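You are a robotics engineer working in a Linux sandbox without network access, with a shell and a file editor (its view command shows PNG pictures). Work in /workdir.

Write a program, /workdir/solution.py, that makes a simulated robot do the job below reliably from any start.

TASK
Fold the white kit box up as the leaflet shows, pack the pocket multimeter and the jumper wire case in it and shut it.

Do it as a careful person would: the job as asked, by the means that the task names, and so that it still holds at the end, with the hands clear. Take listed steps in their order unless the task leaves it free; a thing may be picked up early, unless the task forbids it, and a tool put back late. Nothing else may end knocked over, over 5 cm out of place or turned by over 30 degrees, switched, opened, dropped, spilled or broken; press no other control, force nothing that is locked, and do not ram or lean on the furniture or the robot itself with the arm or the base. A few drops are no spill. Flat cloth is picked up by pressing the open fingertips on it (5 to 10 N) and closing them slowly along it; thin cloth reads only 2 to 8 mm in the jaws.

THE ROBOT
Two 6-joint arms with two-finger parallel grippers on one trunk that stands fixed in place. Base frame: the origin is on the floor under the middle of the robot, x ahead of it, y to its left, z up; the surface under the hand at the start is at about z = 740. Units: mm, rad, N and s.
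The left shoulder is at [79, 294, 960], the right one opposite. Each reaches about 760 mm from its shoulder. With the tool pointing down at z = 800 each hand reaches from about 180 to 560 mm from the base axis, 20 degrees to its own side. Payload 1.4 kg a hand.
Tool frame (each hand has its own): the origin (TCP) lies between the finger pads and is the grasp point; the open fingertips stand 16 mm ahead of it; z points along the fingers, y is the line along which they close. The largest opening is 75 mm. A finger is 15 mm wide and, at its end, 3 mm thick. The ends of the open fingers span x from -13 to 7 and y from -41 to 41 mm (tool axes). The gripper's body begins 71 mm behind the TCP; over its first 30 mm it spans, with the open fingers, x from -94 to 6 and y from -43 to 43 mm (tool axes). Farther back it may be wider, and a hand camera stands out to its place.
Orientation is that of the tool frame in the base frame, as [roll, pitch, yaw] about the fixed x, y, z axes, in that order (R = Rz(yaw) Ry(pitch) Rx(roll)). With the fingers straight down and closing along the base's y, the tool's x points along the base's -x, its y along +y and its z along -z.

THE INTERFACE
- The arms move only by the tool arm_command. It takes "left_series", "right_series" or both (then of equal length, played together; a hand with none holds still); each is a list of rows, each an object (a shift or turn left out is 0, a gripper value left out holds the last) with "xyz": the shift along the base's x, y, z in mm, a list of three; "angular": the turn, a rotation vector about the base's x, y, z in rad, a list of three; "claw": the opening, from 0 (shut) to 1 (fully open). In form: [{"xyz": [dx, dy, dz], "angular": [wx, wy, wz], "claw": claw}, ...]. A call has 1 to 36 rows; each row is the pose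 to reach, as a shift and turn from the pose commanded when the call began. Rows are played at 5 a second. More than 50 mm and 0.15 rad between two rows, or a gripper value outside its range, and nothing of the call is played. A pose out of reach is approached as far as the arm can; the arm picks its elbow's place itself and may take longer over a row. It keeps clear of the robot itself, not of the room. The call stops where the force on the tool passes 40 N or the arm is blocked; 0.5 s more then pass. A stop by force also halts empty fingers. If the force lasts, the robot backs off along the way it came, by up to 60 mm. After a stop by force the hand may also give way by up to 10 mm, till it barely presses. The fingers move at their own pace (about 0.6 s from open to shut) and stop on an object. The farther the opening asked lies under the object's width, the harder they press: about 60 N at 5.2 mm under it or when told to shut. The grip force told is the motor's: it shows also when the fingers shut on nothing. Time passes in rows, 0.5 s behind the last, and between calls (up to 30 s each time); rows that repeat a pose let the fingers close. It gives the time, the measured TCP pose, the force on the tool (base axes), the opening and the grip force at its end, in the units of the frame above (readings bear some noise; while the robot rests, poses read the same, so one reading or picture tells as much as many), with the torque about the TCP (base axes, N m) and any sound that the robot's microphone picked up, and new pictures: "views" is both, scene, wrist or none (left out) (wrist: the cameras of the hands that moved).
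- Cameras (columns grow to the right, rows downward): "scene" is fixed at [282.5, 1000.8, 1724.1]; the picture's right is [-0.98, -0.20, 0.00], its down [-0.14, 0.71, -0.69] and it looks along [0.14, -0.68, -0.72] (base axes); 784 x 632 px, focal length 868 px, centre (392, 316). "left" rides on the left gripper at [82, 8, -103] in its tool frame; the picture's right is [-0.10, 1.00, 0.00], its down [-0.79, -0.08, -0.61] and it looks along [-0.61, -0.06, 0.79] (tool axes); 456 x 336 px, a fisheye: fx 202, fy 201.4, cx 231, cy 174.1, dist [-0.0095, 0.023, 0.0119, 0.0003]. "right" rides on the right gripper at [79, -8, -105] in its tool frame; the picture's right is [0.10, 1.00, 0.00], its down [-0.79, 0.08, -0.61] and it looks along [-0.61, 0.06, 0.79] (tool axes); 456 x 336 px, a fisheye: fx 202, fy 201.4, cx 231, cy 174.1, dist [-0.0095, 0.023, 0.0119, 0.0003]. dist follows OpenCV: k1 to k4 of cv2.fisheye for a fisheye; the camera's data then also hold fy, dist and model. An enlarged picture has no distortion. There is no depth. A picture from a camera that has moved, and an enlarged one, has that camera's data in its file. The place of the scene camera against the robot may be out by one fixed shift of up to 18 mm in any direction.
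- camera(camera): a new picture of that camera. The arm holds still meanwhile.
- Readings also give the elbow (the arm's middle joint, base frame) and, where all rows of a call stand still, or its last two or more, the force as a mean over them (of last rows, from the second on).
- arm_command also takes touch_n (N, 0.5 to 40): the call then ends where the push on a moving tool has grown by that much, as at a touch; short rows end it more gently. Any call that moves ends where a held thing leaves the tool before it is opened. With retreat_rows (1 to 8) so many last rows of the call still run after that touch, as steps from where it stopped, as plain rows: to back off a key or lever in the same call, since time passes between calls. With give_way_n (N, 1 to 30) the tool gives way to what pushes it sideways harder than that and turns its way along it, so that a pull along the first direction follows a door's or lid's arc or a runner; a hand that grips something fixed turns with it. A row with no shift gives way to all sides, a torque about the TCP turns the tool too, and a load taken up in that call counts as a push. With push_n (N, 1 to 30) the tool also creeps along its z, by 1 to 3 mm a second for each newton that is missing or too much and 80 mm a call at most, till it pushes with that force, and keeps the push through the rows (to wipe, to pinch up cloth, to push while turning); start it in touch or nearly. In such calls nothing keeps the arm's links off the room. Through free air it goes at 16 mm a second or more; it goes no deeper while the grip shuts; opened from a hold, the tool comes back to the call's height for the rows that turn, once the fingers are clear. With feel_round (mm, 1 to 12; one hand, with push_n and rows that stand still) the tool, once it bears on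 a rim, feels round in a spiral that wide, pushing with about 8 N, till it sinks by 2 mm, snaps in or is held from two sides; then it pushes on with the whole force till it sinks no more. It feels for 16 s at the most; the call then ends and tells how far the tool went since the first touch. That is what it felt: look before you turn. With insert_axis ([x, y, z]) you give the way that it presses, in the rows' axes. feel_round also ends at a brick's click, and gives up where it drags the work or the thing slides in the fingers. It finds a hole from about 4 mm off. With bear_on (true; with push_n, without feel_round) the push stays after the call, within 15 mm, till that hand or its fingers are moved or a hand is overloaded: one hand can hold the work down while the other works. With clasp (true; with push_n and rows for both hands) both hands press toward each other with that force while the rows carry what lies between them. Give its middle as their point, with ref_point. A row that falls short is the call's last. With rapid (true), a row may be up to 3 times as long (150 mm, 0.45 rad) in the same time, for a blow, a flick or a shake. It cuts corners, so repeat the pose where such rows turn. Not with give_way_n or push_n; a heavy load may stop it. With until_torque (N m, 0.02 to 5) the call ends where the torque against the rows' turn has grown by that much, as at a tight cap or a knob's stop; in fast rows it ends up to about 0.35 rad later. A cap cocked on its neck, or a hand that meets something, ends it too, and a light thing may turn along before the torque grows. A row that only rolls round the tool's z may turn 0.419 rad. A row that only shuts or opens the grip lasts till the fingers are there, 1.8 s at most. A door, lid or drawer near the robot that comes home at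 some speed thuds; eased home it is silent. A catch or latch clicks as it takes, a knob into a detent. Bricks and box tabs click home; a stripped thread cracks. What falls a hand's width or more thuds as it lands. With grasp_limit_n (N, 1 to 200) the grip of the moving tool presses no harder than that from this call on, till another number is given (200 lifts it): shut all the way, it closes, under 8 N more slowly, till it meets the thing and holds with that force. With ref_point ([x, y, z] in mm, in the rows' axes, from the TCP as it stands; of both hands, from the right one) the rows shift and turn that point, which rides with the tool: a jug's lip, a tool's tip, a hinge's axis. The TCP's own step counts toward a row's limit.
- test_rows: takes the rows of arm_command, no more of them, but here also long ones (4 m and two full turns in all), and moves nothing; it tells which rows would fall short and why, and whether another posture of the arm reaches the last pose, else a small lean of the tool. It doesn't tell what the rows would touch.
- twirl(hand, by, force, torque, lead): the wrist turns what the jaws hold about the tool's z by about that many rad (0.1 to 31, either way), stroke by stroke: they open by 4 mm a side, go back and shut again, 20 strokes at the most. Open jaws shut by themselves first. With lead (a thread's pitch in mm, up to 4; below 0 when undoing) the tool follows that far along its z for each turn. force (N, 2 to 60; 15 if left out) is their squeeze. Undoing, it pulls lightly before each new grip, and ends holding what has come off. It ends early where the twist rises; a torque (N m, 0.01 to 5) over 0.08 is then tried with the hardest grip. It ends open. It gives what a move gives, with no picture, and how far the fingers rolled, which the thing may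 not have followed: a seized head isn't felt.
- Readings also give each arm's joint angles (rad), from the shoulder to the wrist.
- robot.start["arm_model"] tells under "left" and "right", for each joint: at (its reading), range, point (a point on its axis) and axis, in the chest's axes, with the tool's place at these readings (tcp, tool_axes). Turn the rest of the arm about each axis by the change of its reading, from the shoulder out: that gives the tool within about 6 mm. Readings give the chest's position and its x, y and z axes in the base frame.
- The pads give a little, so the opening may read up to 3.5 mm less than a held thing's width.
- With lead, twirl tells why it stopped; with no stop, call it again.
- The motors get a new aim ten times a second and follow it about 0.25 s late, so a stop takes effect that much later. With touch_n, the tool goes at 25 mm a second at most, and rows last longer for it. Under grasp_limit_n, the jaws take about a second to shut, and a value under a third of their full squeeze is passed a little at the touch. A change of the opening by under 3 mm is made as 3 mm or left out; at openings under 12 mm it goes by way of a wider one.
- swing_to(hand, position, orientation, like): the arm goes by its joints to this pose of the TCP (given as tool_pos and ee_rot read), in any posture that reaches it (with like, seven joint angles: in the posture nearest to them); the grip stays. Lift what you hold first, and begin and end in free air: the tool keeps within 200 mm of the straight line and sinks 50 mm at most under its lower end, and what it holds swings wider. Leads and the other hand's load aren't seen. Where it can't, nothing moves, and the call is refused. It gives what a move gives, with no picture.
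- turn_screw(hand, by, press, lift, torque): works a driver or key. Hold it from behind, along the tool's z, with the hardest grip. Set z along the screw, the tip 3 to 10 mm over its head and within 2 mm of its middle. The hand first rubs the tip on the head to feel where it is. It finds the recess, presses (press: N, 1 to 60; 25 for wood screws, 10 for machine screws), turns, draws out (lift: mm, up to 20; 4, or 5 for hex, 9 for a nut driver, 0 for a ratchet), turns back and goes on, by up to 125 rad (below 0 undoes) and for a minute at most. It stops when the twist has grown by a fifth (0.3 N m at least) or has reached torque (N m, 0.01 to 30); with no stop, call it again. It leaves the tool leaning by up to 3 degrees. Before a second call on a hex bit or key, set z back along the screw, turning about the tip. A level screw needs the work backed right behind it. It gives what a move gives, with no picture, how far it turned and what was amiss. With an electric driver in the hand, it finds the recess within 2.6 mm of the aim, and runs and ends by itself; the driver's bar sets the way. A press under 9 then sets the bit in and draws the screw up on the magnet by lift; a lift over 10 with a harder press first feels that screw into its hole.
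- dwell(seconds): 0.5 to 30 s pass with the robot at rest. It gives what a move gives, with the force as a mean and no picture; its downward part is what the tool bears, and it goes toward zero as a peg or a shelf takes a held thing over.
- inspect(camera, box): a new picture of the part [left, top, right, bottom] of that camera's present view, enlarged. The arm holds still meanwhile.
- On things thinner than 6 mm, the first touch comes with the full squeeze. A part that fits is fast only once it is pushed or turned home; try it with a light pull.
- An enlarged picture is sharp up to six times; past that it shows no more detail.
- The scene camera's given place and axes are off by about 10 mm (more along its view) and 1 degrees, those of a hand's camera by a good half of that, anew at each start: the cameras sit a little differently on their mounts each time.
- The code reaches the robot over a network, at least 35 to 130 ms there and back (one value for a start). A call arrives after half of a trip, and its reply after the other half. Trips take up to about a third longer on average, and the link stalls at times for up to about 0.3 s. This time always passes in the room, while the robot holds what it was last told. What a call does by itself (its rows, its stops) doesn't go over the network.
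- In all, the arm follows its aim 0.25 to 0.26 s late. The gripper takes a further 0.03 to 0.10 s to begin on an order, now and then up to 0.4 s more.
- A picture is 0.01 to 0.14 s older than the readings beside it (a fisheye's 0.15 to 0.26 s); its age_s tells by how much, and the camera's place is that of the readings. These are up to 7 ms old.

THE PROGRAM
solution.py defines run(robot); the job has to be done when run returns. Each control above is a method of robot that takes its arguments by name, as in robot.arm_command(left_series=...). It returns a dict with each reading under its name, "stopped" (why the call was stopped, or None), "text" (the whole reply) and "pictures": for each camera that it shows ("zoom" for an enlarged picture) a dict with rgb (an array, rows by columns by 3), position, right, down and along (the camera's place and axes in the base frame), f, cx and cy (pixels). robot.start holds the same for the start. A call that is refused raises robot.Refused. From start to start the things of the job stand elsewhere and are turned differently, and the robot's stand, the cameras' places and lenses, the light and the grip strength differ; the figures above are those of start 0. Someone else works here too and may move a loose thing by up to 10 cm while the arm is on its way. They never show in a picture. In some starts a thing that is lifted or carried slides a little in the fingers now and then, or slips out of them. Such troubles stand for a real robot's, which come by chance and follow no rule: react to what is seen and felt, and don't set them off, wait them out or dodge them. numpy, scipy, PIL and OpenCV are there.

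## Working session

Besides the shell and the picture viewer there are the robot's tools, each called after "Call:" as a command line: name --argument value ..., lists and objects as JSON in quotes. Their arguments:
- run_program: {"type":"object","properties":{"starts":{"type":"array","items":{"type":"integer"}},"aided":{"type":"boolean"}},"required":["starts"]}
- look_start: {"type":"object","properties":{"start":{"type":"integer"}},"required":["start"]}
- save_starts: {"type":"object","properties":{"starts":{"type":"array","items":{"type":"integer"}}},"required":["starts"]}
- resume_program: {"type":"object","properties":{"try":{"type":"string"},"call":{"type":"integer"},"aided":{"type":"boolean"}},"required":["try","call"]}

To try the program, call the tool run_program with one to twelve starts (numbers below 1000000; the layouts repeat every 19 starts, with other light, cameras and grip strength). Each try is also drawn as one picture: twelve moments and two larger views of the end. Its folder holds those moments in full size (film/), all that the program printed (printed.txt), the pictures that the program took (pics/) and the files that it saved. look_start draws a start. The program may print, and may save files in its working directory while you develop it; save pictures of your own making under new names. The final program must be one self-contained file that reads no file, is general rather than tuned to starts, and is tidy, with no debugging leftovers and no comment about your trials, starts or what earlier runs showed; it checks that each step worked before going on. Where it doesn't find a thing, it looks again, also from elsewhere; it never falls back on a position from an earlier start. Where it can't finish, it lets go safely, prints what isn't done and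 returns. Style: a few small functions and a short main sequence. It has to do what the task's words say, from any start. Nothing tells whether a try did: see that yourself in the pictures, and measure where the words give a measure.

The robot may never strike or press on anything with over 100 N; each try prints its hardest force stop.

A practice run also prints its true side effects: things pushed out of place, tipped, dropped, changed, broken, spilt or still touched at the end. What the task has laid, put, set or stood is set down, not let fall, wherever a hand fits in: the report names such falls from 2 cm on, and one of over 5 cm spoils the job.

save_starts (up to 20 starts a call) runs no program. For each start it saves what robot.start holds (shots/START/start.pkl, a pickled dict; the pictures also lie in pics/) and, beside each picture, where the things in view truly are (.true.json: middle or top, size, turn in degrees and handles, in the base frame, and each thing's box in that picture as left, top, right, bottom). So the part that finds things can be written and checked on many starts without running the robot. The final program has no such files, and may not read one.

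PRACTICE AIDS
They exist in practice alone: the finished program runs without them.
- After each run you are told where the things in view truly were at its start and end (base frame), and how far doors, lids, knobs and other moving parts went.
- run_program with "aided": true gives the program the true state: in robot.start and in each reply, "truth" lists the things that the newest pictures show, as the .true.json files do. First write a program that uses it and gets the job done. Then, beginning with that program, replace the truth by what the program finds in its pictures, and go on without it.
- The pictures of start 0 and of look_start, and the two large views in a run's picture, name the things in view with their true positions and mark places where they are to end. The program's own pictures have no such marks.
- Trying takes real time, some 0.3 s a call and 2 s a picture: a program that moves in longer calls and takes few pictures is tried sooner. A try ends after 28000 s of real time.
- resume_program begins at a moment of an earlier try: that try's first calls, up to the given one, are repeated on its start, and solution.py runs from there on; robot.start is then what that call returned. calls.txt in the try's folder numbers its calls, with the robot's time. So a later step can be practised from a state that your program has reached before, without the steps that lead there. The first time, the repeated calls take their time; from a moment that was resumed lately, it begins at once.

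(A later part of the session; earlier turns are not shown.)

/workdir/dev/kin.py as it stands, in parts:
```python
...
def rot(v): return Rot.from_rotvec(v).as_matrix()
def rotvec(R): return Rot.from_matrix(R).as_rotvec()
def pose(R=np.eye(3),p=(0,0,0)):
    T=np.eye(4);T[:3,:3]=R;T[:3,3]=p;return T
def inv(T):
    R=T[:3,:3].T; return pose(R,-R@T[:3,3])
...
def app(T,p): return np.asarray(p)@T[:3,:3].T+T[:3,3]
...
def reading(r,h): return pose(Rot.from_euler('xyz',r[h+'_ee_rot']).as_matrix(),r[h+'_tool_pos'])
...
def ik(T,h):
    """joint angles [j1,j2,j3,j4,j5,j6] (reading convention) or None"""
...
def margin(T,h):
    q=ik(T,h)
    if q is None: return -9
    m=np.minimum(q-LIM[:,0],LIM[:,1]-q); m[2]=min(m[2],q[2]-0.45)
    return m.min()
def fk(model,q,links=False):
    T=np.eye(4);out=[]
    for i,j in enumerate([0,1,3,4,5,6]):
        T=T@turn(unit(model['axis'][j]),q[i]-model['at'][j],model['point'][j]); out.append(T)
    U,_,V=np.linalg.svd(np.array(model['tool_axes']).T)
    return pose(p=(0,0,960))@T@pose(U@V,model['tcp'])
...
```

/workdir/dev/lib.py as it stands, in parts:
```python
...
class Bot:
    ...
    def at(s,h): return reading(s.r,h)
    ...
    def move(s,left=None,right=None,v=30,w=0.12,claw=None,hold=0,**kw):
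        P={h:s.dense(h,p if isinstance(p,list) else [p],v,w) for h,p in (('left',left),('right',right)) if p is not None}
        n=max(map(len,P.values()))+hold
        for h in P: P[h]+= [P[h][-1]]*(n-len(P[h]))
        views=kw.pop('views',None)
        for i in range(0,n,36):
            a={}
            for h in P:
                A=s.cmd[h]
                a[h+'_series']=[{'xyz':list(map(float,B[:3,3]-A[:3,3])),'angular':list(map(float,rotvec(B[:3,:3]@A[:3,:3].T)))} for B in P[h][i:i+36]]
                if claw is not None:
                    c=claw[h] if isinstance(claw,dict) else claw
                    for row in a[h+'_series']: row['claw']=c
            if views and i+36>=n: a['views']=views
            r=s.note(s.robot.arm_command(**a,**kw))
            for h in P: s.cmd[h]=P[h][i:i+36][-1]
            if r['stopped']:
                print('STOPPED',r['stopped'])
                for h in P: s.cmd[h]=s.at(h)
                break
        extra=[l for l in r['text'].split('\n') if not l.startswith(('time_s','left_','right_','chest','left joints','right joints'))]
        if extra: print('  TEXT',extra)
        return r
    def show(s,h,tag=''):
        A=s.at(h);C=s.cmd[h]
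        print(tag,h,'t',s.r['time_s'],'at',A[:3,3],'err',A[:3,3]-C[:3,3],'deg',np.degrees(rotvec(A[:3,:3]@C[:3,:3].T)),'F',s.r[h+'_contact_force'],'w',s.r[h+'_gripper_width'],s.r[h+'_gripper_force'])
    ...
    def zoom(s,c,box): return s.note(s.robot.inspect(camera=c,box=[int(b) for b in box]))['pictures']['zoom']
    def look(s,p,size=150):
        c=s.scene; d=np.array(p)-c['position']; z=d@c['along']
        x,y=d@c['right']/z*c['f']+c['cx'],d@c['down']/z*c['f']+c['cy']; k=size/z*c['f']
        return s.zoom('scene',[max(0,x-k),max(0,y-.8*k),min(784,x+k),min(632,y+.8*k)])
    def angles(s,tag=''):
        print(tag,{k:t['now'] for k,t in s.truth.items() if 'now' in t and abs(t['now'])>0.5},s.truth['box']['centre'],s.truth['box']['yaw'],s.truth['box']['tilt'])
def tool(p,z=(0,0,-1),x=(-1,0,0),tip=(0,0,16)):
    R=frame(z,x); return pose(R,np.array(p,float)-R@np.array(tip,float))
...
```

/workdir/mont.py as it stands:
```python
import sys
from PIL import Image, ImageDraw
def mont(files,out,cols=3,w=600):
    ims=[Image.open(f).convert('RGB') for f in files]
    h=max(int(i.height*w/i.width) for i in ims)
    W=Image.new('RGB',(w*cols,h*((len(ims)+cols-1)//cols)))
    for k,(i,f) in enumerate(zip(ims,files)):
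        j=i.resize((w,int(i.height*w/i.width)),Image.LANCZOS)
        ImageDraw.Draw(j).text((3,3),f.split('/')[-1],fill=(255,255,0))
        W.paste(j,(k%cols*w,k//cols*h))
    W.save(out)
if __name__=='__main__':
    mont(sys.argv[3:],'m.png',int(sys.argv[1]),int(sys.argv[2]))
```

```bash
cd /workdir; cat > dev/x15.py <<'EOF'
from lib import *
DQ={'left':np.radians([0.04,0.5,-0.45,0.28,-0.65,-5.03]),'right':np.radians([-1.16,2.22,-2.56,3.6,0.17,-3.37])}
MODEL=pickle.load(open('/workdir/shots/15/start.pkl','rb'))['arm_model']
B=pose(rot([0,0,np.radians(4.7)]),[408,105,740])
def C(h,Tb):
    T=B@Tb; q=ik(T,h)
    assert margin(T,h)>0,(h,q)
    return fk(MODEL[h],q-DQ[h])@inv(fk(MODEL[h],q))@T
def true(b,h,tip=(0,0,16)):
    T=b.at(h);q=ik(T,h)
    return app(inv(B)@fk(MODEL[h],q+DQ[h])@inv(fk(MODEL[h],q))@T,tip)
def d(a): return np.radians(a)
EOF
cat > solution.py <<'EOF'
import sys; sys.path.insert(0,'/workdir/dev')
from x15 import *
def run(robot):
    b=Bot(robot); b.scene=robot.start['pictures']['scene']
    def Rh(z): return C('right',tool([10,-45,z],(0.25,0.5,-1),(-.3,-1,0)))
    a=d(35)
    def Lh(u,z): return C('left',tool([u,30,z],(np.sin(a),0,-np.cos(a)),(0,1,0),tip=(-1,-37.5,16)))
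    print(Lh(0,0))
    b.move(right=Rh(60),claw=0,v=45)
    b.move(left=Lh(-155,80),v=45)
    for z in (10,5,2,0,-3,-6,-9):
        b.move(right=Rh(z),v=10,hold=2); b.show('right',z); print(true(b,'right'),b.r.get('right_mean force'))
    for z in (10,4,2,0,-2):
        b.move(left=Lh(-155,z),v=10,hold=2); b.show('left',z); print(true(b,'left',(-1,-37.5,16)),b.r.get('left_mean force'))
    b.zoom('left',[130,110,330,260])
    for u in (-147,-143,-139,-135,-130):
        b.move(left=Lh(u,-1),v=2,hold=2); b.show('left',u); print(true(b,'left',(-1,-37.5,16)),b.r.get('left_mean force'))
        b.zoom('left',[130,110,330,260]); b.angles()
EOF
```

```text
(no output)
```

Call:
run_program --starts '[15]' --aided true

```text
start 15: the program ran to its end; ended at 31 s after 25 calls; force stops 0; side effects: kit box is still touched; picture: runs/006_start15/film.png
truly, at the start (base frame, mm): white kit box middle [408.0, 105.0, 741.0], turned 5.0 degrees; pocket multimeter middle [339.0, -268.0, 751.0], turned -165.0 degrees; white kit box inside top [408.0, 107.0, 743.0], turned 5.0 degrees; jumper wire case middle [467.0, -211.0, 749.0], turned 131.0 degrees; white kit box inner wall middle [421.0, -53.0, 741.0], turned to 0.0 degrees (shut 90.0, open 0.0); white kit box wall top middle [419.0, -26.0, 741.0], turned to -0.0 degrees (shut 90.0, open 0.0); white kit box left front ear middle [297.0, -12.0, 741.0], turned to -0.0 degrees (shut 90.0, open 0.0); white kit box lid flap middle [383.0, 405.0, 741.0], turned to 0.0 degrees (shut 90.0, open 0.0); white kit box front wall middle [417.0, 0.0, 741.0], turned to -0.0 degrees (shut 90.0, open 0.0); white kit box left lid wing middle [281.0, 304.0, 741.0], turned to 0.0 degrees (shut 90.0, open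 0.0); white kit box lid middle [391.0, 310.0, 741.0], turned to 0.0 degrees (shut 90.0, open 0.0); white kit box right front ear middle [537.0, 8.0, 741.0], turned to -0.0 degrees (shut 90.0, open 0.0); white kit box left back ear middle [280.0, 200.0, 741.0], turned to 0.0 degrees (shut 90.0, open 0.0); white kit box left side middle [288.0, 95.0, 741.0], turned to 0.0 degrees (shut 90.0, open 0.0); white kit box right lid wing middle [501.0, 322.0, 741.0], turned to 0.0 degrees (shut 90.0, open 0.0); white kit box back wall middle [399.0, 210.0, 741.0], turned to -0.0 degrees (shut 90.0, open 0.0)
truly, at the end (base frame, mm): white kit box middle [408.0, 105.0, 741.0], turned 5.0 degrees; pocket multimeter middle [339.0, -268.0, 751.0], turned -165.0 degrees; white kit box inside top [408.0, 107.0, 743.0], turned 5.0 degrees; jumper wire case middle [467.0, -211.0, 749.0], turned 131.0 degrees; white kit box left side middle [288.0, 96.0, 741.0], turned to 0.0 degrees (shut 90.0, open 0.0); white kit box front wall middle [417.0, 1.0, 741.0], turned to 0.0 degrees (shut 90.0, open 0.0); white kit box wall top middle [419.0, -26.0, 741.0], turned to -0.0 degrees (shut 90.0, open 0.0); white kit box left back ear middle [280.0, 200.0, 741.0], turned to 0.0 degrees (shut 90.0, open 0.0); white kit box inner wall middle [421.0, -53.0, 742.0], turned to -0.0 degrees (shut 90.0, open 0.0); white kit box right front ear middle [537.0, 8.0, 741.0], turned to 0.0 degrees (shut 90.0, open 0.0); white kit box right side middle [528.0, 115.0, 741.0], turned to 0.0 degrees (shut 90.0, open 0.0); white kit box left front ear middle [298.0, -11.0, 741.0], turned to 0.0 degrees (shut 90.0, open 0.0); white kit box back wall middle [400.0, 210.0, 741.0], turned to 0.0 degrees (shut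 90.0, open 0.0); white kit box left lid wing middle [281.0, 304.0, 741.0], turned to 0.0 degrees (shut 90.0, open 0.0); white kit box right back ear middle [519.0, 220.0, 741.0], turned to 0.0 degrees (shut 90.0, open 0.0); white kit box lid middle [391.0, 310.0, 741.0], turned to -0.0 degrees (shut 90.0, open 0.0)
truly, parts that move: white kit box inner wall turns from 90 (shut) to 0 (open) degrees: 0 at the start, 0 to 0 on the way, -0 at the end; white kit box wall top turns from 90 (shut) to 0 (open) degrees: -0 at the start, -0 to -0 on the way, -0 at the end; white kit box left front ear turns from 90 (shut) to 0 (open) degrees: -0 at the start, -0 to -0 on the way, 0 at the end; white kit box lid flap turns from 90 (shut) to 0 (open) degrees: 0 at the start, 0 to 0 on the way, 0 at the end; white kit box front wall turns from 90 (shut) to 0 (open) degrees: -0 at the start, -0 to -0 on the way, 0 at the end; white kit box left lid wing turns from 90 (shut) to 0 (open) degrees: 0 at the start, 0 to 0 on the way, 0 at the end; white kit box lid turns from 90 (shut) to 0 (open) degrees: 0 at the start, 0 to 0 on the way, -0 at the end; white kit box right front ear turns from 90 (shut) to 0 (open) degrees: -0 at the start, -0 to -0 on the way, 0 at the end
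.8] [-0.44, -0.53, 1.0]
2 right t 10.7 at [413.3  65.4 771.4] err [ 0.8 -0.2  4.6] deg [-0.1 -0.2 -0.3] F [0.2, -0.7, 0.7] w 0.0 37.3
[ 10.9 -45.3   6.7] [-0.3, -0.14, 0.48]
0 right t 11.8 at [413.3  65.5 770.6] err [ 0.8 -0.1  5.8] deg [-0.1 -0.1 -0.2] F [0.1, -0.3, 2.5] w 0.0 37.1
[ 10.9 -45.2   5.8] [-0.59, -0.42, 1.8]
-3 right t 13.0 at [412.8  66.  770.3] err [0.3 0.3 8.4] deg [-0.1 -0.1 -0.2] F [-0.7, -1.3, 2.0] w 0.0 37.2
[ 10.4 -44.7   5.5] [-1.32, -1.25, 3.15]
-6 right t 14.2 at [412.8  65.5 769.5] err [ 0.3 -0.2 10.5] deg [-0.1 -0.1 -0.2] F [-2.9, -2.3, 5.2] w 0.0 36.9
[ 10.4 -45.2   4.7] [-2.0, -1.7, 4.86]
-9 right t 15.4 at [413.   65.3 769.4] err [ 0.4 -0.4 13.4] deg [-0.1 -0.1 -0.2] F [-2.8, -3.3, 5.8] w 0.0 37.5
[ 10.6 -45.4   4.6] [-3.44, -3.16, 5.77]
10 left t 17.8 at [269.2 126.  785.2] err [-1.  -0.3  0.7] deg [-0.1  0.1 -0. ] F [0.0, 0.2, 1.1] w 75.0 0.0
[-156.1   29.7   10.8] [0.21, 0.16, 1.05]
4 left t 18.9 at [270.  125.6 778.5] err [-0.2 -0.7 -0. ] deg [-0.1  0.1  0.1] F [-0.7, 0.2, 0.7] w 75.0 0.0
[-155.3   29.2    4. ] [-0.54, 0.06, 0.68]
2 left t 20.1 at [269.7 125.6 777. ] err [-0.5 -0.7  0.5] deg [-0.   0.1 -0. ] F [0.3, -1.3, 1.0] w 75.0 0.1
[-155.6   29.3    2.5] [-0.17, -0.12, 0.8]
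0 left t 21.3 at [270.1 125.9 776.4] err [-0.1 -0.4  1.8] deg [-0.   0.1 -0. ] F [-1.2, 0.9, 4.7] w 75.0 0.1
[-155.2   29.6    1.9] [-1.6, 0.26, 4.01]
-2 left t 22.5 at [269.8 125.8 776.3] err [-0.4 -0.5  3.7] deg [ 0.  -0.1 -0.1] F [-0.7, -0.2, 5.1] w 74.9 0.0
[-155.4   29.6    1.7] [-1.68, 0.23, 5.76]
-147 left t 24.5 at [271.6 125.9 775.8] err [-6.5 -1.1  2.2] deg [ 0.5  0.6 -1.1] F [-6.1, -0.7, 7.8] w 75.0 0.1
[-154.    30.1    1.4] [-6.95, 0.03, 9.62]
 {} [408.0, 105.0, 741.0] 5.0 0
-143 left t 26.0 at [272.6 125.7 775.4] err [-9.5 -1.6  1.8] deg [ 0.7  1.7 -1.5] F [-8.3, -1.0, 11.1] w 75.0 0.1
[-153.6   30.2    1.4] [-8.13, -0.56, 10.0]
 {} [408.0, 105.0, 741.0] 5.0 0
-139 left t 27.4 at [273.3 125.5 775.1] err [-12.8  -2.2   1.5] deg [ 0.8  2.5 -1.6] F [-9.4, -0.4, 13.3] w 75.0 0.0
[-153.4   30.     1.4] [-9.69, -1.27, 11.94]
 {} [408.0, 105.0, 741.0] 5.0 0
-135 left t 28.9 at [274.2 125.6 774.7] err [-15.8  -2.4   1.1] deg [ 0.6  3.5 -2.1] F [-11.2, -1.9, 13.3] w 75.0 0.1
[-153.    30.1    1.4] [-10.91, -1.8, 12.8]
 {} [408.0, 105.0, 741.0] 5.0 0
-130 left t 30.5 at [275.  125.6 774.2] err [-20.   -2.9   0.5] deg [ 0.7  4.2 -2.4] F [-13.9, -2.0, 15.7] w 75.0 0.1
[-152.6   30.3    1.2] [-13.44, -1.61, 16.85]
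 {} [408.0, 105.0, 741.0] 5.0 0
```

```bash
cd /workdir; python3 - <<'EOF'
s=open('dev/lib.py').read()
s=s.replace("""            if r['stopped']:
""","""            s.log.append(({k:v for k,v in r.items() if k not in('pictures','text')},{h:s.cmd[h].copy() for h in H})); pickle.dump(s.log,open('log.pkl','wb'))
            if r['stopped']:
""")
open('dev/lib.py','w').write(s)
EOF
cat > solution.py <<'EOF'
import sys; sys.path.insert(0,'/workdir/dev')
from x15 import *
def run(robot):
    b=Bot(robot); b.scene=robot.start['pictures']['scene']
    def Rh(z): return C('right',tool([10,-45,z],(0.25,0.5,-1),(-.3,-1,0)))
    a=d(35)
    def Lh(u,z): return C('left',tool([u,30,z],(np.sin(a),0,-np.cos(a)),(0,1,0),tip=(-1,-37.5,16)))
    b.move(right=Rh(60),claw=0,v=45)
    b.move(left=Lh(-155,80),v=45)
    b.move(right=[Rh(10),Rh(-20)],v=10,hold=2); b.show('right')
    b.move(left=[Lh(-148,10),Lh(-148,1)],v=10,hold=2); b.show('left')
    b.zoom('left',[160,130,260,205])
    for u,z in [(-144,2.5),(-140,4.5),(-136,7),(-133,11),(-131,15),(-129,20),(-125,25),(-118,28),(-108,30)]:
        b.move(left=Lh(u,z),v=1.5,hold=2); b.show('left',(u,z)); print(true(b,'left',(-1,-37.5,16)),b.r.get('left_mean force'))
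        b.zoom('left',[160,130,260,205]); b.angles()
    b.move(left=Lh(-160,30),v=5,hold=2); b.look([330,100,760]); b.angles()
EOF
```

```text
(no output)
```

Call:
run_program --starts '[15]' --aided true

```text
start 15: the program ran to its end; ended at 32 s after 25 calls; force stops 0; side effects: kit box is still touched; picture: runs/007_start15/film.png
truly, at the start (base frame, mm): white kit box middle [408.0, 105.0, 741.0], turned 5.0 degrees; pocket multimeter middle [339.0, -268.0, 751.0], turned -165.0 degrees; white kit box inside top [408.0, 107.0, 743.0], turned 5.0 degrees; jumper wire case middle [467.0, -211.0, 749.0], turned 131.0 degrees; white kit box inner wall middle [421.0, -53.0, 741.0], turned to 0.0 degrees (shut 90.0, open 0.0); white kit box wall top middle [419.0, -26.0, 741.0], turned to -0.0 degrees (shut 90.0, open 0.0); white kit box left front ear middle [297.0, -12.0, 741.0], turned to -0.0 degrees (shut 90.0, open 0.0); white kit box lid flap middle [383.0, 405.0, 741.0], turned to 0.0 degrees (shut 90.0, open 0.0); white kit box front wall middle [417.0, 0.0, 741.0], turned to -0.0 degrees (shut 90.0, open 0.0); white kit box left lid wing middle [281.0, 304.0, 741.0], turned to 0.0 degrees (shut 90.0, open 0.0); white kit box lid middle [391.0, 310.0, 741.0], turned to 0.0 degrees (shut 90.0, open 0.0); white kit box right front ear middle [537.0, 8.0, 741.0], turned to -0.0 degrees (shut 90.0, open 0.0); white kit box left back ear middle [280.0, 200.0, 741.0], turned to 0.0 degrees (shut 90.0, open 0.0); white kit box left side middle [288.0, 95.0, 741.0], turned to 0.0 degrees (shut 90.0, open 0.0); white kit box right lid wing middle [501.0, 322.0, 741.0], turned to 0.0 degrees (shut 90.0, open 0.0); white kit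 box back wall middle [399.0, 210.0, 741.0], turned to -0.0 degrees (shut 90.0, open 0.0)
truly, at the end (base frame, mm): white kit box middle [409.0, 106.0, 741.0], turned 5.0 degrees; pocket multimeter middle [339.0, -268.0, 751.0], turned -165.0 degrees; white kit box inside top [409.0, 108.0, 743.0], turned 5.0 degrees; jumper wire case middle [467.0, -211.0, 749.0], turned 131.0 degrees; white kit box front wall middle [417.0, 1.0, 741.0], turned to 0.0 degrees (shut 90.0, open 0.0); white kit box left side middle [289.0, 96.0, 741.0], turned to 0.0 degrees (shut 90.0, open 0.0); white kit box wall top middle [420.0, -26.0, 742.0], turned to -0.0 degrees (shut 90.0, open 0.0); white kit box left back ear middle [281.0, 201.0, 742.0], turned to 0.0 degrees (shut 90.0, open 0.0); white kit box inner wall middle [422.0, -52.0, 742.0], turned to -0.0 degrees (shut 90.0, open 0.0); white kit box right front ear middle [537.0, 9.0, 742.0], turned to 0.0 degrees (shut 90.0, open 0.0); white kit box right side middle [529.0, 116.0, 741.0], turned to 0.0 degrees (shut 90.0, open 0.0); white kit box left front ear middle [298.0, -11.0, 742.0], turned to 0.0 degrees (shut 90.0, open 0.0); white kit box back wall middle [400.0, 211.0, 741.0], turned to 0.0 degrees (shut 90.0, open 0.0); white kit box left lid wing middle [282.0, 305.0, 742.0], turned to 0.0 degrees (shut 90.0, open 0.0); white kit box right back ear middle [520.0, 220.0, 742.0], turned to 0.0 degrees (shut 90.0, open 0.0); white kit box lid middle [392.0, 311.0, 741.0], turned to -0.0 degrees (shut 90.0, open 0.0)
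truly, parts that move: white kit box inner wall turns from 90 (shut) to 0 (open) degrees: 0 at the start, 0 to 0 on the way, -0 at the end; white kit box wall top turns from 90 (shut) to 0 (open) degrees: -0 at the start, -0 to -0 on the way, -0 at the end; white kit box left front ear turns from 90 (shut) to 0 (open) degrees: -0 at the start, -0 to -0 on the way, 0 at the end; white kit box lid flap turns from 90 (shut) to 0 (open) degrees: 0 at the start, 0 to 0 on the way, 0 at the end; white kit box front wall turns from 90 (shut) to 0 (open) degrees: -0 at the start, -0 to -0 on the way, 0 at the end; white kit box left lid wing turns from 90 (shut) to 0 (open) degrees: 0 at the start, 0 to 0 on the way, 0 at the end; white kit box lid turns from 90 (shut) to 0 (open) degrees: 0 at the start, 0 to 0 on the way, -0 at the end; white kit box right front ear turns from 90 (shut) to 0 (open) degrees: -0 at the start, -0 to -0 on the way, 0 at the end
 right t 8.9 at [413.5  66.  768.8] err [ 0.8  0.1 23.6] deg [-0.  -0.2 -0.1] F [-4.0, -4.7, 9.4] w 0.0 37.4
 left t 11.5 at [275.2 126.  776.4] err [-1.9 -0.9  0.8] deg [-0.1 -0.2  0.1] F [-1.7, 0.4, 6.5] w 74.9 0.1
(-144, 2.5) left t 13.2 at [276.6 126.4 776.3] err [-4.5 -0.9 -0.8] deg [ 0.2  0.4 -0.3] F [-1.8, 0.0, 0.7] w 75.0 0.1
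[-148.8   29.8    1.9] [-2.49, -0.61, 1.74]
 {} [408.0, 105.0, 741.0] 5.0 0
(-140, 4.5) left t 14.8 at [280.8 129.3 776.7] err [-4.3  1.7 -2.4] deg [0.4 0.4 0.1] F [-0.8, -0.2, -0.2] w 75.0 0.0
[-144.4   32.3    2.3] [-1.15, 0.0, -0.52]
 {} [408.0, 105.0, 741.0] 5.0 0
(-136, 7) left t 16.7 at [282.1 132.4 776.1] err [-6.9  4.4 -5.5] deg [ 0.7  1.7 -0.2] F [-2.5, -1.1, -0.5] w 75.0 0.1
[-143.5   35.6    2.1] [-2.5, 0.0, -0.83]
 {} [409.0, 106.0, 741.0] 5.0 0
(-133, 11) left t 18.5 at [286.6 131.9 781. ] err [-5.4  3.7 -4.6] deg [ 0.6  1.4 -0.2] F [0.2, 0.9, -0.7] w 75.0 0.0
[-138.9   34.6    6.9] [-0.36, -0.04, -0.71]
 {} [409.0, 106.0, 741.0] 5.0 0
(-131, 15) left t 20.2 at [292.3 129.2 787. ] err [-1.6  0.8 -2.5] deg [-0.1  0.7 -0.1] F [-0.5, 0.0, 0.3] w 75.0 0.0
[-133.    30.9   12.7] [-0.34, -0.15, -0.7]
 {} [409.0, 106.0, 741.0] 5.0 0
(-129, 20) left t 22.0 at [294.2 128.3 792.7] err [-1.7 -0.3 -1.8] deg [-0.2  0.4 -0. ] F [0.9, -0.6, -0.8] w 75.0 0.1
[-131.    29.7   18.3] [-0.16, -0.72, -1.14]
 {} [409.0, 106.0, 741.0] 5.0 0
(-125, 25) left t 24.1 at [298.  129.4 797.2] err [-1.9  0.4 -2.3] deg [ 0.   0.2 -0. ] F [-0.5, -0.6, -0.8] w 75.0 0.0
[-127.    30.6   22.8] [-0.11, -0.5, -1.11]
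 {} [409.0, 106.0, 741.0] 5.0 0
(-118, 28) left t 26.3 at [305.5 131.4 800.9] err [-1.3  1.8 -1.6] deg [ 0.3 -0.1  0.1] F [-0.8, -0.4, -0.2] w 75.0 0.0
[-119.1   32.1   26.4] [-0.81, 0.17, -0.2]
 {} [409.0, 106.0, 741.0] 5.0 0
(-108, 30) left t 28.8 at [316.  131.7 804.6] err [-0.7  1.3  0.1] deg [ 0.2 -0.2  0.1] F [-0.8, -0.6, -0.5] w 75.0 0.1
[-108.5   31.4   30. ] [-0.69, -0.42, -0.05]
 {} [409.0, 106.0, 741.0] 5.0 0
 {} [409.0, 106.0, 741.0] 5.0 0
```

```bash
cd /workdir; python3 mont.py 3 500 $(ls runs/007_start15/pics/*zoom.png | head -6); cat > dev/stiff.py <<'EOF'
from x15 import *
import sys
np.set_printoptions(precision=3)
for r,cmd in pickle.load(open(sys.argv[1],'rb')):
  for h in H:
    T=reading(r,h);q=ik(T,h);dq=ik(cmd[h],h)-q
    J=np.array([np.r_[(fk(MODEL[h],q+e)[:3,3]-fk(MODEL[h],q)[:3,3])/1e3,rotvec(fk(MODEL[h],q+e)[:3,:3]@fk(MODEL[h],q)[:3,:3].T)]/1e-5 for e in np.eye(6)*1e-5])
    F=r.get(h+'_mean force',r[h+'_contact_force'])
    print(h,r['time_s'],dq,-J@np.r_[F,r[h+'_moment']],F)
EOF
cd dev; python3 stiff.py ../runs/007_start15/log.pkl | head -16
```

```text
left 3.2 [ 0.  0. -0.  0.  0.  0.] [ 0.275 -0.029 -0.026 -0.001 -0.16   0.03 ] [-0.5, 0.9, -0.1]
right 3.2 [-0.001  0.005 -0.005 -0.005 -0.003 -0.002] [-0.015 -0.265 -0.695 -0.495  0.022 -0.1  ] [-1.5, -1.4, 0.1]
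left 6.3 [ 0.004  0.006 -0.009  0.003  0.002  0.001] [ 0.334 -0.103 -0.557 -0.403 -0.204  0.065] [-0.2, 1.8, 0.6]
right 6.3 [-0.001  0.005 -0.004 -0.005 -0.003 -0.002] [ 0.5    0.014 -0.263 -0.209 -0.143 -0.002] [-0.1, -1.5, 0.3]
left 8.9 [ 0.005  0.005 -0.007 -0.     0.003 -0.001] [ 0.059  0.008 -0.197 -0.131 -0.015 -0.029] [-0.46, 0.61, 0.29]
right 8.9 [-0.     0.053  0.01  -0.062 -0.003 -0.001] [-0.103  3.375  0.563 -0.573  0.09  -0.053] [-3.99, -3.93, 9.35]
left 11.5 [-0.01   0.003 -0.001 -0.005 -0.005 -0.011] [-0.34   1.019  0.009 -0.284 -0.104  0.038] [-2.56, 0.68, 5.79]
right 11.5 [-0.     0.053  0.011 -0.062 -0.003 -0.001] [ 0.048  2.963  0.422 -0.583  0.037 -0.108] [-3.53, -3.71, 8.39]
left 13.2 [-0.014  0.    -0.001 -0.012  0.002 -0.011] [-0.586  0.27  -0.069 -0.128  0.207 -0.04 ] [-2.49, -0.61, 1.74]
right 13.2 [-0.     0.053  0.011 -0.062 -0.003 -0.001] [-0.015  3.499  0.514 -0.625  0.064 -0.099] [-4.31, -4.37, 9.74]
left 14.8 [-0.009 -0.005 -0.005 -0.006  0.    -0.013] [-0.157 -0.249 -0.343 -0.15   0.143 -0.075] [-1.15, 0.0, -0.52]
right 14.8 [-0.     0.053  0.011 -0.062 -0.003 -0.001] [ 0.041  3.213  0.363 -0.675  0.066 -0.105] [-4.13, -4.37, 9.16]
left 16.7 [-0.003 -0.007 -0.011 -0.012  0.018 -0.006] [-0.38  -0.48  -0.724 -0.332  0.395 -0.144] [-2.5, 0.0, -0.83]
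right 16.7 [ 0.     0.053  0.011 -0.059 -0.003 -0.001] [-0.056  3.089  0.559 -0.508  0.081 -0.103] [-3.51, -3.42, 8.54]
left 18.5 [-0.002 -0.006 -0.009 -0.008  0.015 -0.004] [-0.1   -0.256 -0.23  -0.104  0.163  0.009] [-0.36, -0.04, -0.71]
right 18.5 [ 0.     0.052  0.011 -0.06  -0.003 -0.001] [-0.067  3.317  0.573 -0.534  0.116 -0.086] [-3.87, -3.85, 9.12]
```

View /workdir/m.png

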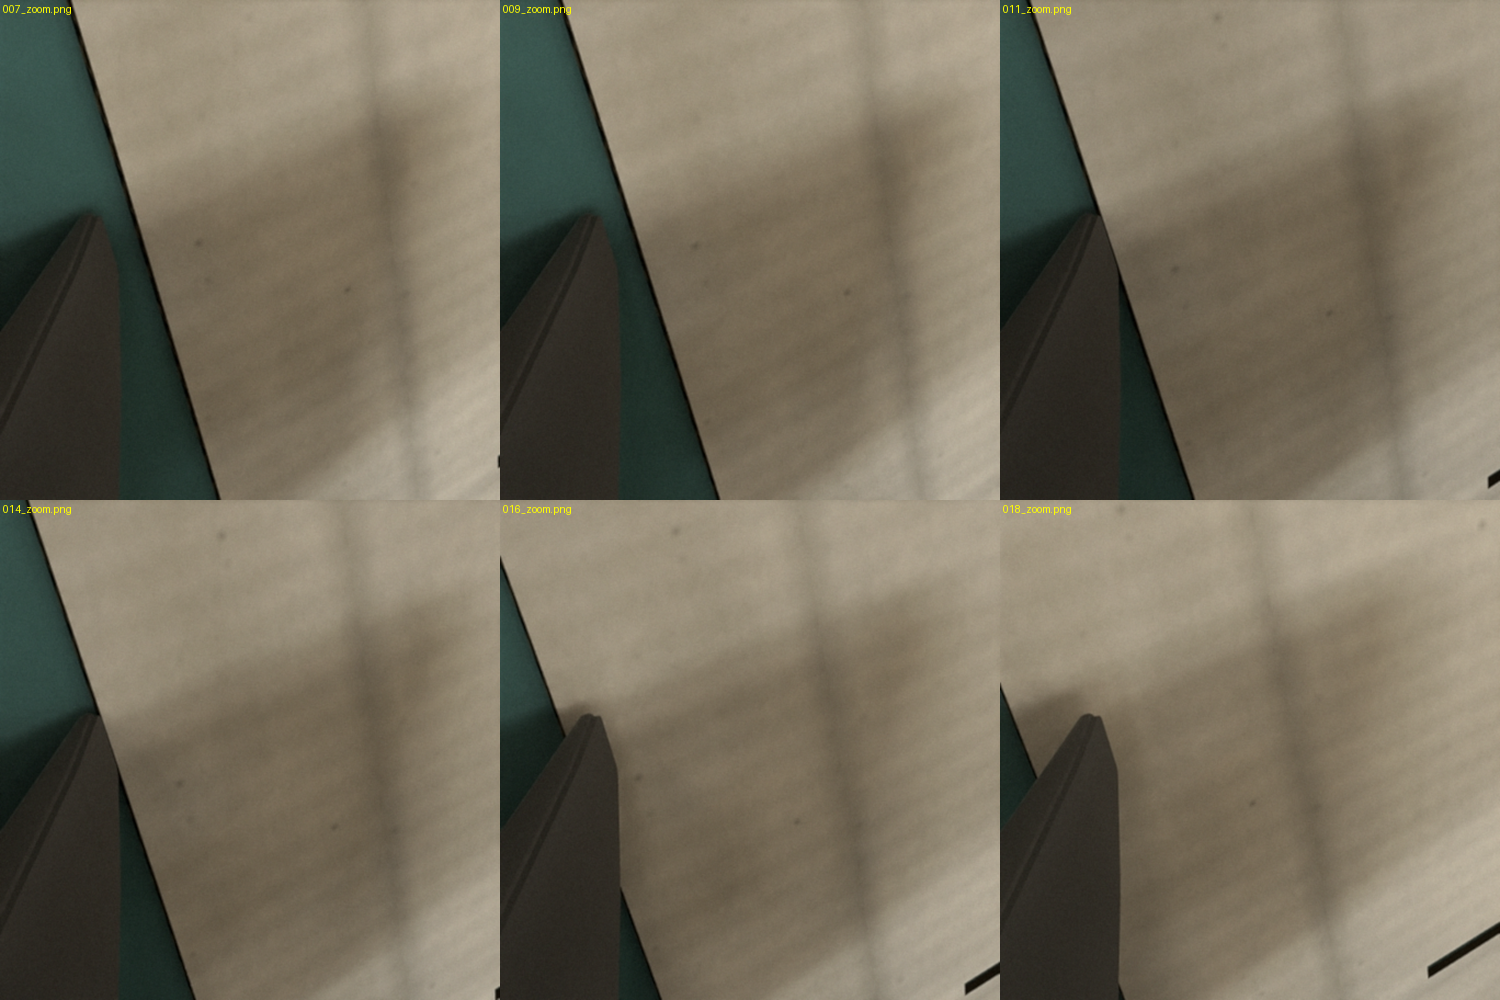

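```bash
cd /workdir; cat >> dev/x15.py <<'EOF'
K=np.array([70,70,70,10,10,10.])
def jac(h,q):
    T=fk(MODEL[h],q)
    return np.array([np.r_[(fk(MODEL[h],q+e)[:3,3]-T[:3,3])/1e3,rotvec(fk(MODEL[h],q+e)[:3,:3]@T[:3,:3].T)]/1e-5 for e in np.eye(6)*1e-5])
def CF(h,Tb,F,tip=(0,0,16)):
    T=B@Tb;q=ik(T,h);assert margin(T,h)>0,(h,q)
    F=B[:3,:3]@np.array(F,float)
    dq=jac(h,q)@np.r_[F,np.cross(T[:3,:3]@np.array(tip)/1e3,F)]/K
    return fk(MODEL[h],q-DQ[h]+dq)@inv(fk(MODEL[h],q))@T
EOF
cat > solution.py <<'EOF'
import sys; sys.path.insert(0,'/workdir/dev')
from x15 import *
def run(robot):
    b=Bot(robot); b.scene=robot.start['pictures']['scene']
    def Rh(z,f=0): return CF('right',tool([10,-45,z],(0.25,0.5,-1),(-.3,-1,0)),(0,0,-f))
    a=d(15); tip=(-1,-37.5,16)
    def Lh(u,z,F=(0,0,0)): return CF('left',tool([u,30,z],(np.sin(a),0,-np.cos(a)),(0,1,0),tip=tip),F,tip)
    b.move(right=Rh(60),claw=0,v=45)
    b.move(left=Lh(-155,80),v=45)
    b.move(right=[Rh(10),Rh(4),Rh(4,15)],v=10,hold=2); b.show('right')
    b.move(left=[Lh(-148,10),Lh(-148,0)],v=10,hold=2); b.show('left')
    b.zoom('left',[160,130,260,205])
    for u,z,F in [(-144,1,(2,0,0)),(-143,1,(5,0,0)),(-143,1,(7,0,0)),(-143,1,(7,0,1.5)),(-143,3,(7,0,2)),(-143,6,(7,0,2)),(-142,10,(7,0,2)),(-140,17,(6,0,1)),(-136,25,(5,0,0)),(-125,30,(0,0,0)),(-110,30,(0,0,0))]:
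        b.move(left=Lh(u,z,F),v=2,w=.02,hold=2); b.show('left',(u,z)); print(true(b,'left',(-1,-37.5,16)),b.r.get('left_mean force'))
        b.zoom('left',[160,130,260,205]); b.angles()
    b.move(left=Lh(-160,30),v=5,hold=2); b.look([330,100,760]); b.angles()
EOF
```

```text
(no output)
```

Call:
run_program --starts '[15]' --aided true

```text
start 15: the program ran to its end; ended at 33 s after 29 calls; force stops 0; side effects: none; picture: runs/008_start15/film.png
truly, at the start (base frame, mm): white kit box middle [408.0, 105.0, 741.0], turned 5.0 degrees; pocket multimeter middle [339.0, -268.0, 751.0], turned -165.0 degrees; white kit box inside top [408.0, 107.0, 743.0], turned 5.0 degrees; jumper wire case middle [467.0, -211.0, 749.0], turned 131.0 degrees; white kit box inner wall middle [421.0, -53.0, 741.0], turned to 0.0 degrees (shut 90.0, open 0.0); white kit box wall top middle [419.0, -26.0, 741.0], turned to -0.0 degrees (shut 90.0, open 0.0); white kit box left front ear middle [297.0, -12.0, 741.0], turned to -0.0 degrees (shut 90.0, open 0.0); white kit box lid flap middle [383.0, 405.0, 741.0], turned to 0.0 degrees (shut 90.0, open 0.0); white kit box front wall middle [417.0, 0.0, 741.0], turned to -0.0 degrees (shut 90.0, open 0.0); white kit box left lid wing middle [281.0, 304.0, 741.0], turned to 0.0 degrees (shut 90.0, open 0.0); white kit box lid middle [391.0, 310.0, 741.0], turned to 0.0 degrees (shut 90.0, open 0.0); white kit box right front ear middle [537.0, 8.0, 741.0], turned to -0.0 degrees (shut 90.0, open 0.0); white kit box left back ear middle [280.0, 200.0, 741.0], turned to 0.0 degrees (shut 90.0, open 0.0); white kit box left side middle [288.0, 95.0, 741.0], turned to 0.0 degrees (shut 90.0, open 0.0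); white kit box right lid wing middle [501.0, 322.0, 741.0], turned to 0.0 degrees (shut 90.0, open 0.0); white kit box back wall middle [399.0, 210.0, 741.0], turned to -0.0 degrees (shut 90.0, open 0.0)
truly, at the end (base frame, mm): white kit box middle [417.0, 106.0, 742.0], turned 6.0 degrees; pocket multimeter middle [339.0, -268.0, 751.0], turned -165.0 degrees; white kit box inside top [417.0, 108.0, 743.0], turned 6.0 degrees; jumper wire case middle [467.0, -211.0, 749.0], turned 131.0 degrees; white kit box left side middle [298.0, 95.0, 742.0], turned to -0.0 degrees (shut 90.0, open 0.0); white kit box left back ear middle [288.0, 199.0, 742.0], turned to 0.0 degrees (shut 90.0, open 0.0); white kit box front wall middle [428.0, 1.0, 742.0], turned to 0.0 degrees (shut 90.0, open 0.0); white kit box wall top middle [430.0, -25.0, 742.0], turned to -0.0 degrees (shut 90.0, open 0.0); white kit box inner wall middle [433.0, -52.0, 742.0], turned to -0.0 degrees (shut 90.0, open 0.0); white kit box left front ear middle [308.0, -12.0, 742.0], turned to 0.0 degrees (shut 90.0, open 0.0); white kit box right front ear middle [547.0, 11.0, 742.0], turned to 0.0 degrees (shut 90.0, open 0.0); white kit box right side middle [537.0, 118.0, 742.0], turned to -0.0 degrees (shut 90.0, open 0.0); white kit box back wall middle [407.0, 211.0, 742.0], turned to -0.0 degrees (shut 90.0, open 0.0); white kit box left lid wing middle [288.0, 303.0, 742.0], turned to -0.0 degrees (shut 90.0, open 0.0); white kit box right back ear middle [527.0, 222.0, 742.0], turned to 0.0 degrees (shut 90.0, open 0.0); white kit box lid middle [398.0, 311.0, 742.0], turned to 0.0 degrees (shut 90.0, open 0.0)
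truly, parts that move: white kit box inner wall turns from 90 (shut) to 0 (open) degrees: 0 at the start, 0 to 0 on the way, -0 at the end; white kit box wall top turns from 90 (shut) to 0 (open) degrees: -0 at the start, -0 to -0 on the way, -0 at the end; white kit box left front ear turns from 90 (shut) to 0 (open) degrees: -0 at the start, -0 to -0 on the way, 0 at the end; white kit box lid flap turns from 90 (shut) to 0 (open) degrees: 0 at the start, 0 to 0 on the way, 0 at the end; white kit box front wall turns from 90 (shut) to 0 (open) degrees: -0 at the start, -0 to -0 on the way, 0 at the end; white kit box left lid wing turns from 90 (shut) to 0 (open) degrees: 0 at the start, 0 to 0 on the way, -0 at the end; white kit box lid turns from 90 (shut) to 0 (open) degrees: 0 at the start, 0 to 0 on the way, 0 at the end; white kit box right front ear turns from 90 (shut) to 0 (open) degrees: -0 at the start, -0 to -0 on the way, 0 at the end
[-0.2, 0.03, 0.16]
 {} [417.0, 106.0, 742.0] 6.0 0
(-143, 1) left t 18.1 at [330.1 117.9 781.7] err [-3.   2.3 -2.6] deg [ 0.3  0.7 -0.1] F [0.9, -1.8, -1.0] w 75.0 0.0
[-101.7   15.    11.5] [-0.02, -0.71, -0.52]
 {} [417.0, 106.0, 742.0] 6.0 0
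(-143, 1) left t 19.5 at [329.8 118.3 782.9] err [-5.   3.3 -3.8] deg [ 0.9  1.2 -0.1] F [0.1, 0.2, -1.1] w 75.0 0.1
[-102.    15.7   12.7] [-1.02, 1.75, -0.56]
 {} [417.0, 106.0, 742.0] 6.0 0
(-143, 3) left t 21.0 at [329.5 118.7 783.7] err [-5.7  3.8 -5.9] deg [ 0.9  1.3 -0.1] F [1.0, 0.2, -2.1] w 75.0 0.2
[-102.3   16.1   13.5] [1.13, -1.21, -2.64]
 {} [417.0, 106.0, 742.0] 6.0 0
  TEXT ['left hand out of reach, approached as far as the arm can: row 2 (row 2: the arm would meet the other arm; short by 3.0 mm and 0.0 rad)']
(-143, 6) left t 22.0 at [329.5 118.7 783.7] err [-5.6  3.7 -8.9] deg [ 0.9  1.3 -0.1] F [0.5, -0.1, -3.0] w 75.0 0.0
[-102.3   16.1   13.5] None
 {} [417.0, 106.0, 742.0] 6.0 0
  TEXT ['left hand out of reach, approached as far as the arm can: row 2 (row 2: the arm would meet the other arm; short by 3.0 mm and 0.0 rad)']
(-142, 10) left t 23.1 at [329.5 118.7 783.7] err [ -6.6   3.4 -12.9] deg [ 0.8  1.3 -0.1] F [1.9, -0.6, -1.6] w 75.0 0.0
[-102.3   16.1   13.5] None
 {} [417.0, 106.0, 742.0] 6.0 0
  TEXT ['left hand out of reach, approached as far as the arm can: row 2 (row 2: the arm would meet the other arm; short by 4.0 mm and 0.017 rad)']
(-140, 17) left t 24.1 at [329.5 118.8 783.7] err [ -1.7   1.2 -15.4] deg [ 0.5 -0.3  0. ] F [0.6, -0.1, -2.0] w 75.0 0.1
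[-102.3   16.2   13.5] None
 {} [417.0, 106.0, 742.0] 6.0 0
  TEXT ['left hand out of reach, approached as far as the arm can: row 3 (row 3: the arm would meet the other arm; short by 5.0 mm and 0.035 rad)']
(-136, 25) left t 25.4 at [329.5 118.8 783.7] err [  1.1  -1.4 -19.1] deg [ 0.2 -2.   0.2] F [0.2, 1.0, -1.8] w 75.0 0.0
[-102.3   16.2   13.5] None
 {} [417.0, 106.0, 742.0] 6.0 0
(-125, 30) left t 28.6 at [316.4 126.5 782.2] err [  6.4  -3.3 -13.6] deg [-0.4 -3.3  0.5] F [-0.4, 0.1, 0.2] w 75.0 0.1
[-117.4   25.7   14.6] [-0.31, -0.03, 0.28]
 {} [417.0, 106.0, 742.0] 6.0 0
  TEXT ['left hand out of reach, approached as far as the arm can: row 4 (row 4: the arm would meet the other arm; short by 4.0 mm and 0.0 rad)']
(-110, 30) left t 30.1 at [319.6 126.1 783.3] err [ -5.3  -4.9 -12.6] deg [-0.6 -3.6  0.5] F [-0.8, 0.0, -0.2] w 75.0 0.1
[-114.1   24.9   15.6] None
 {} [417.0, 106.0, 742.0] 6.0 0
 {} [417.0, 106.0, 742.0] 6.0 0
```

```bash
cd /workdir; head -16 runs/008_start15/printed.txt; python3 mont.py 4 400 $(ls runs/008_start15/pics/*zoom.png | head -4)
```

```text
  TEXT ['right hand out of reach, approached as far as the arm can: row 1 (row 1: the arm would meet the other arm; short by 7.0 mm and 0.0 rad)']
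 right t 6.9 at [410.7  63.7 822.2] err [ 52.3  55.4 123.1] deg [ 12.  -11.3   0.5] F [-0.8, -1.6, 0.2] w 0.0 37.0
 left t 9.5 at [285.4 126.3 766.5] err [-1.8 -1.4  0.6] deg [-0.4 -0.2  0.2] F [-1.6, 0.2, 4.9] w 74.9 0.0
(-144, 1) left t 12.4 at [297.7 125.6 769.1] err [-5.4  1.5 -2. ] deg [0.2 0.8 0. ] F [-0.3, -0.4, -0.5] w 75.0 0.1
[-136.9   26.6    2.2] [-0.55, -0.36, -0.62]
 {} [416.0, 106.0, 742.0] 5.0 0
(-143, 1) left t 15.6 at [319.  120.7 777.4] err [-2.7  1.9 -1.2] deg [ 0.   0.3 -0. ] F [0.0, -0.3, 0.1] w 75.0 0.1
[-113.8   19.1    8.3] [-0.2, 0.03, 0.16]
 {} [417.0, 106.0, 742.0] 6.0 0
(-143, 1) left t 18.1 at [330.1 117.9 781.7] err [-3.   2.3 -2.6] deg [ 0.3  0.7 -0.1] F [0.9, -1.8, -1.0] w 75.0 0.0
[-101.7   15.    11.5] [-0.02, -0.71, -0.52]
 {} [417.0, 106.0, 742.0] 6.0 0
(-143, 1) left t 19.5 at [329.8 118.3 782.9] err [-5.   3.3 -3.8] deg [ 0.9  1.2 -0.1] F [0.1, 0.2, -1.1] w 75.0 0.1
[-102.    15.7   12.7] [-1.02, 1.75, -0.56]
 {} [417.0, 106.0, 742.0] 6.0 0
(-143, 3) left t 21.0 at [329.5 118.7 783.7] err [-5.7  3.8 -5.9] deg [ 0.9  1.3 -0.1] F [1.0, 0.2, -2.1] w 75.0 0.2
```

View /workdir/runs/008_start15/film.png

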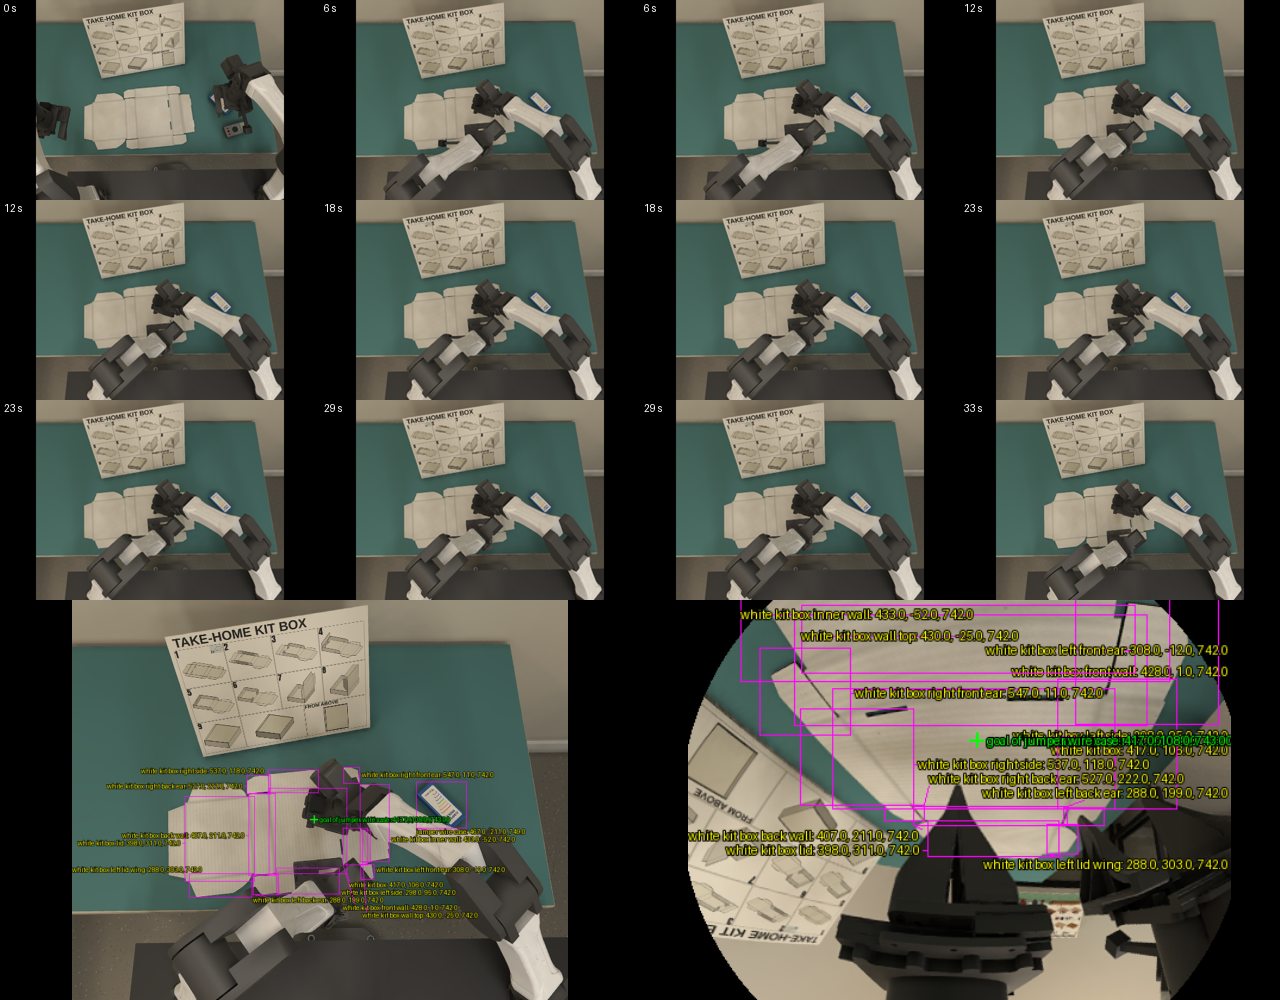

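```bash
cd /workdir; python3 - <<'EOF'
s=open('dev/lib.py').read()
s=s.replace("""            if r['stopped']:
""","""            if 'out of reach' in r['text']: raise RuntimeError([l for l in r['text'].split('\\n') if 'reach' in l])
            if r['stopped']:
""")
open('dev/lib.py','w').write(s)
EOF
sed -i 's/tool(\[10,-45,z\],(0.25,0.5,-1),(-.3,-1,0))/tool([50,-50,z],(0.0,0.7,-1),(0,1,0.7) if 0 else (-1,-.3,0))/; s/\[u,30,z\]/[u,55,z]/' solution.py; grep -n "def Rh\|def Lh" solution.py
```

```text
5:    def Rh(z,f=0): return CF('right',tool([50,-50,z],(0.0,0.7,-1),(0,1,0.7) if 0 else (-1,-.3,0)),(0,0,-f))
7:    def Lh(u,z,F=(0,0,0)): return CF('left',tool([u,55,z],(np.sin(a),0,-np.cos(a)),(0,1,0),tip=tip),F,tip)
```

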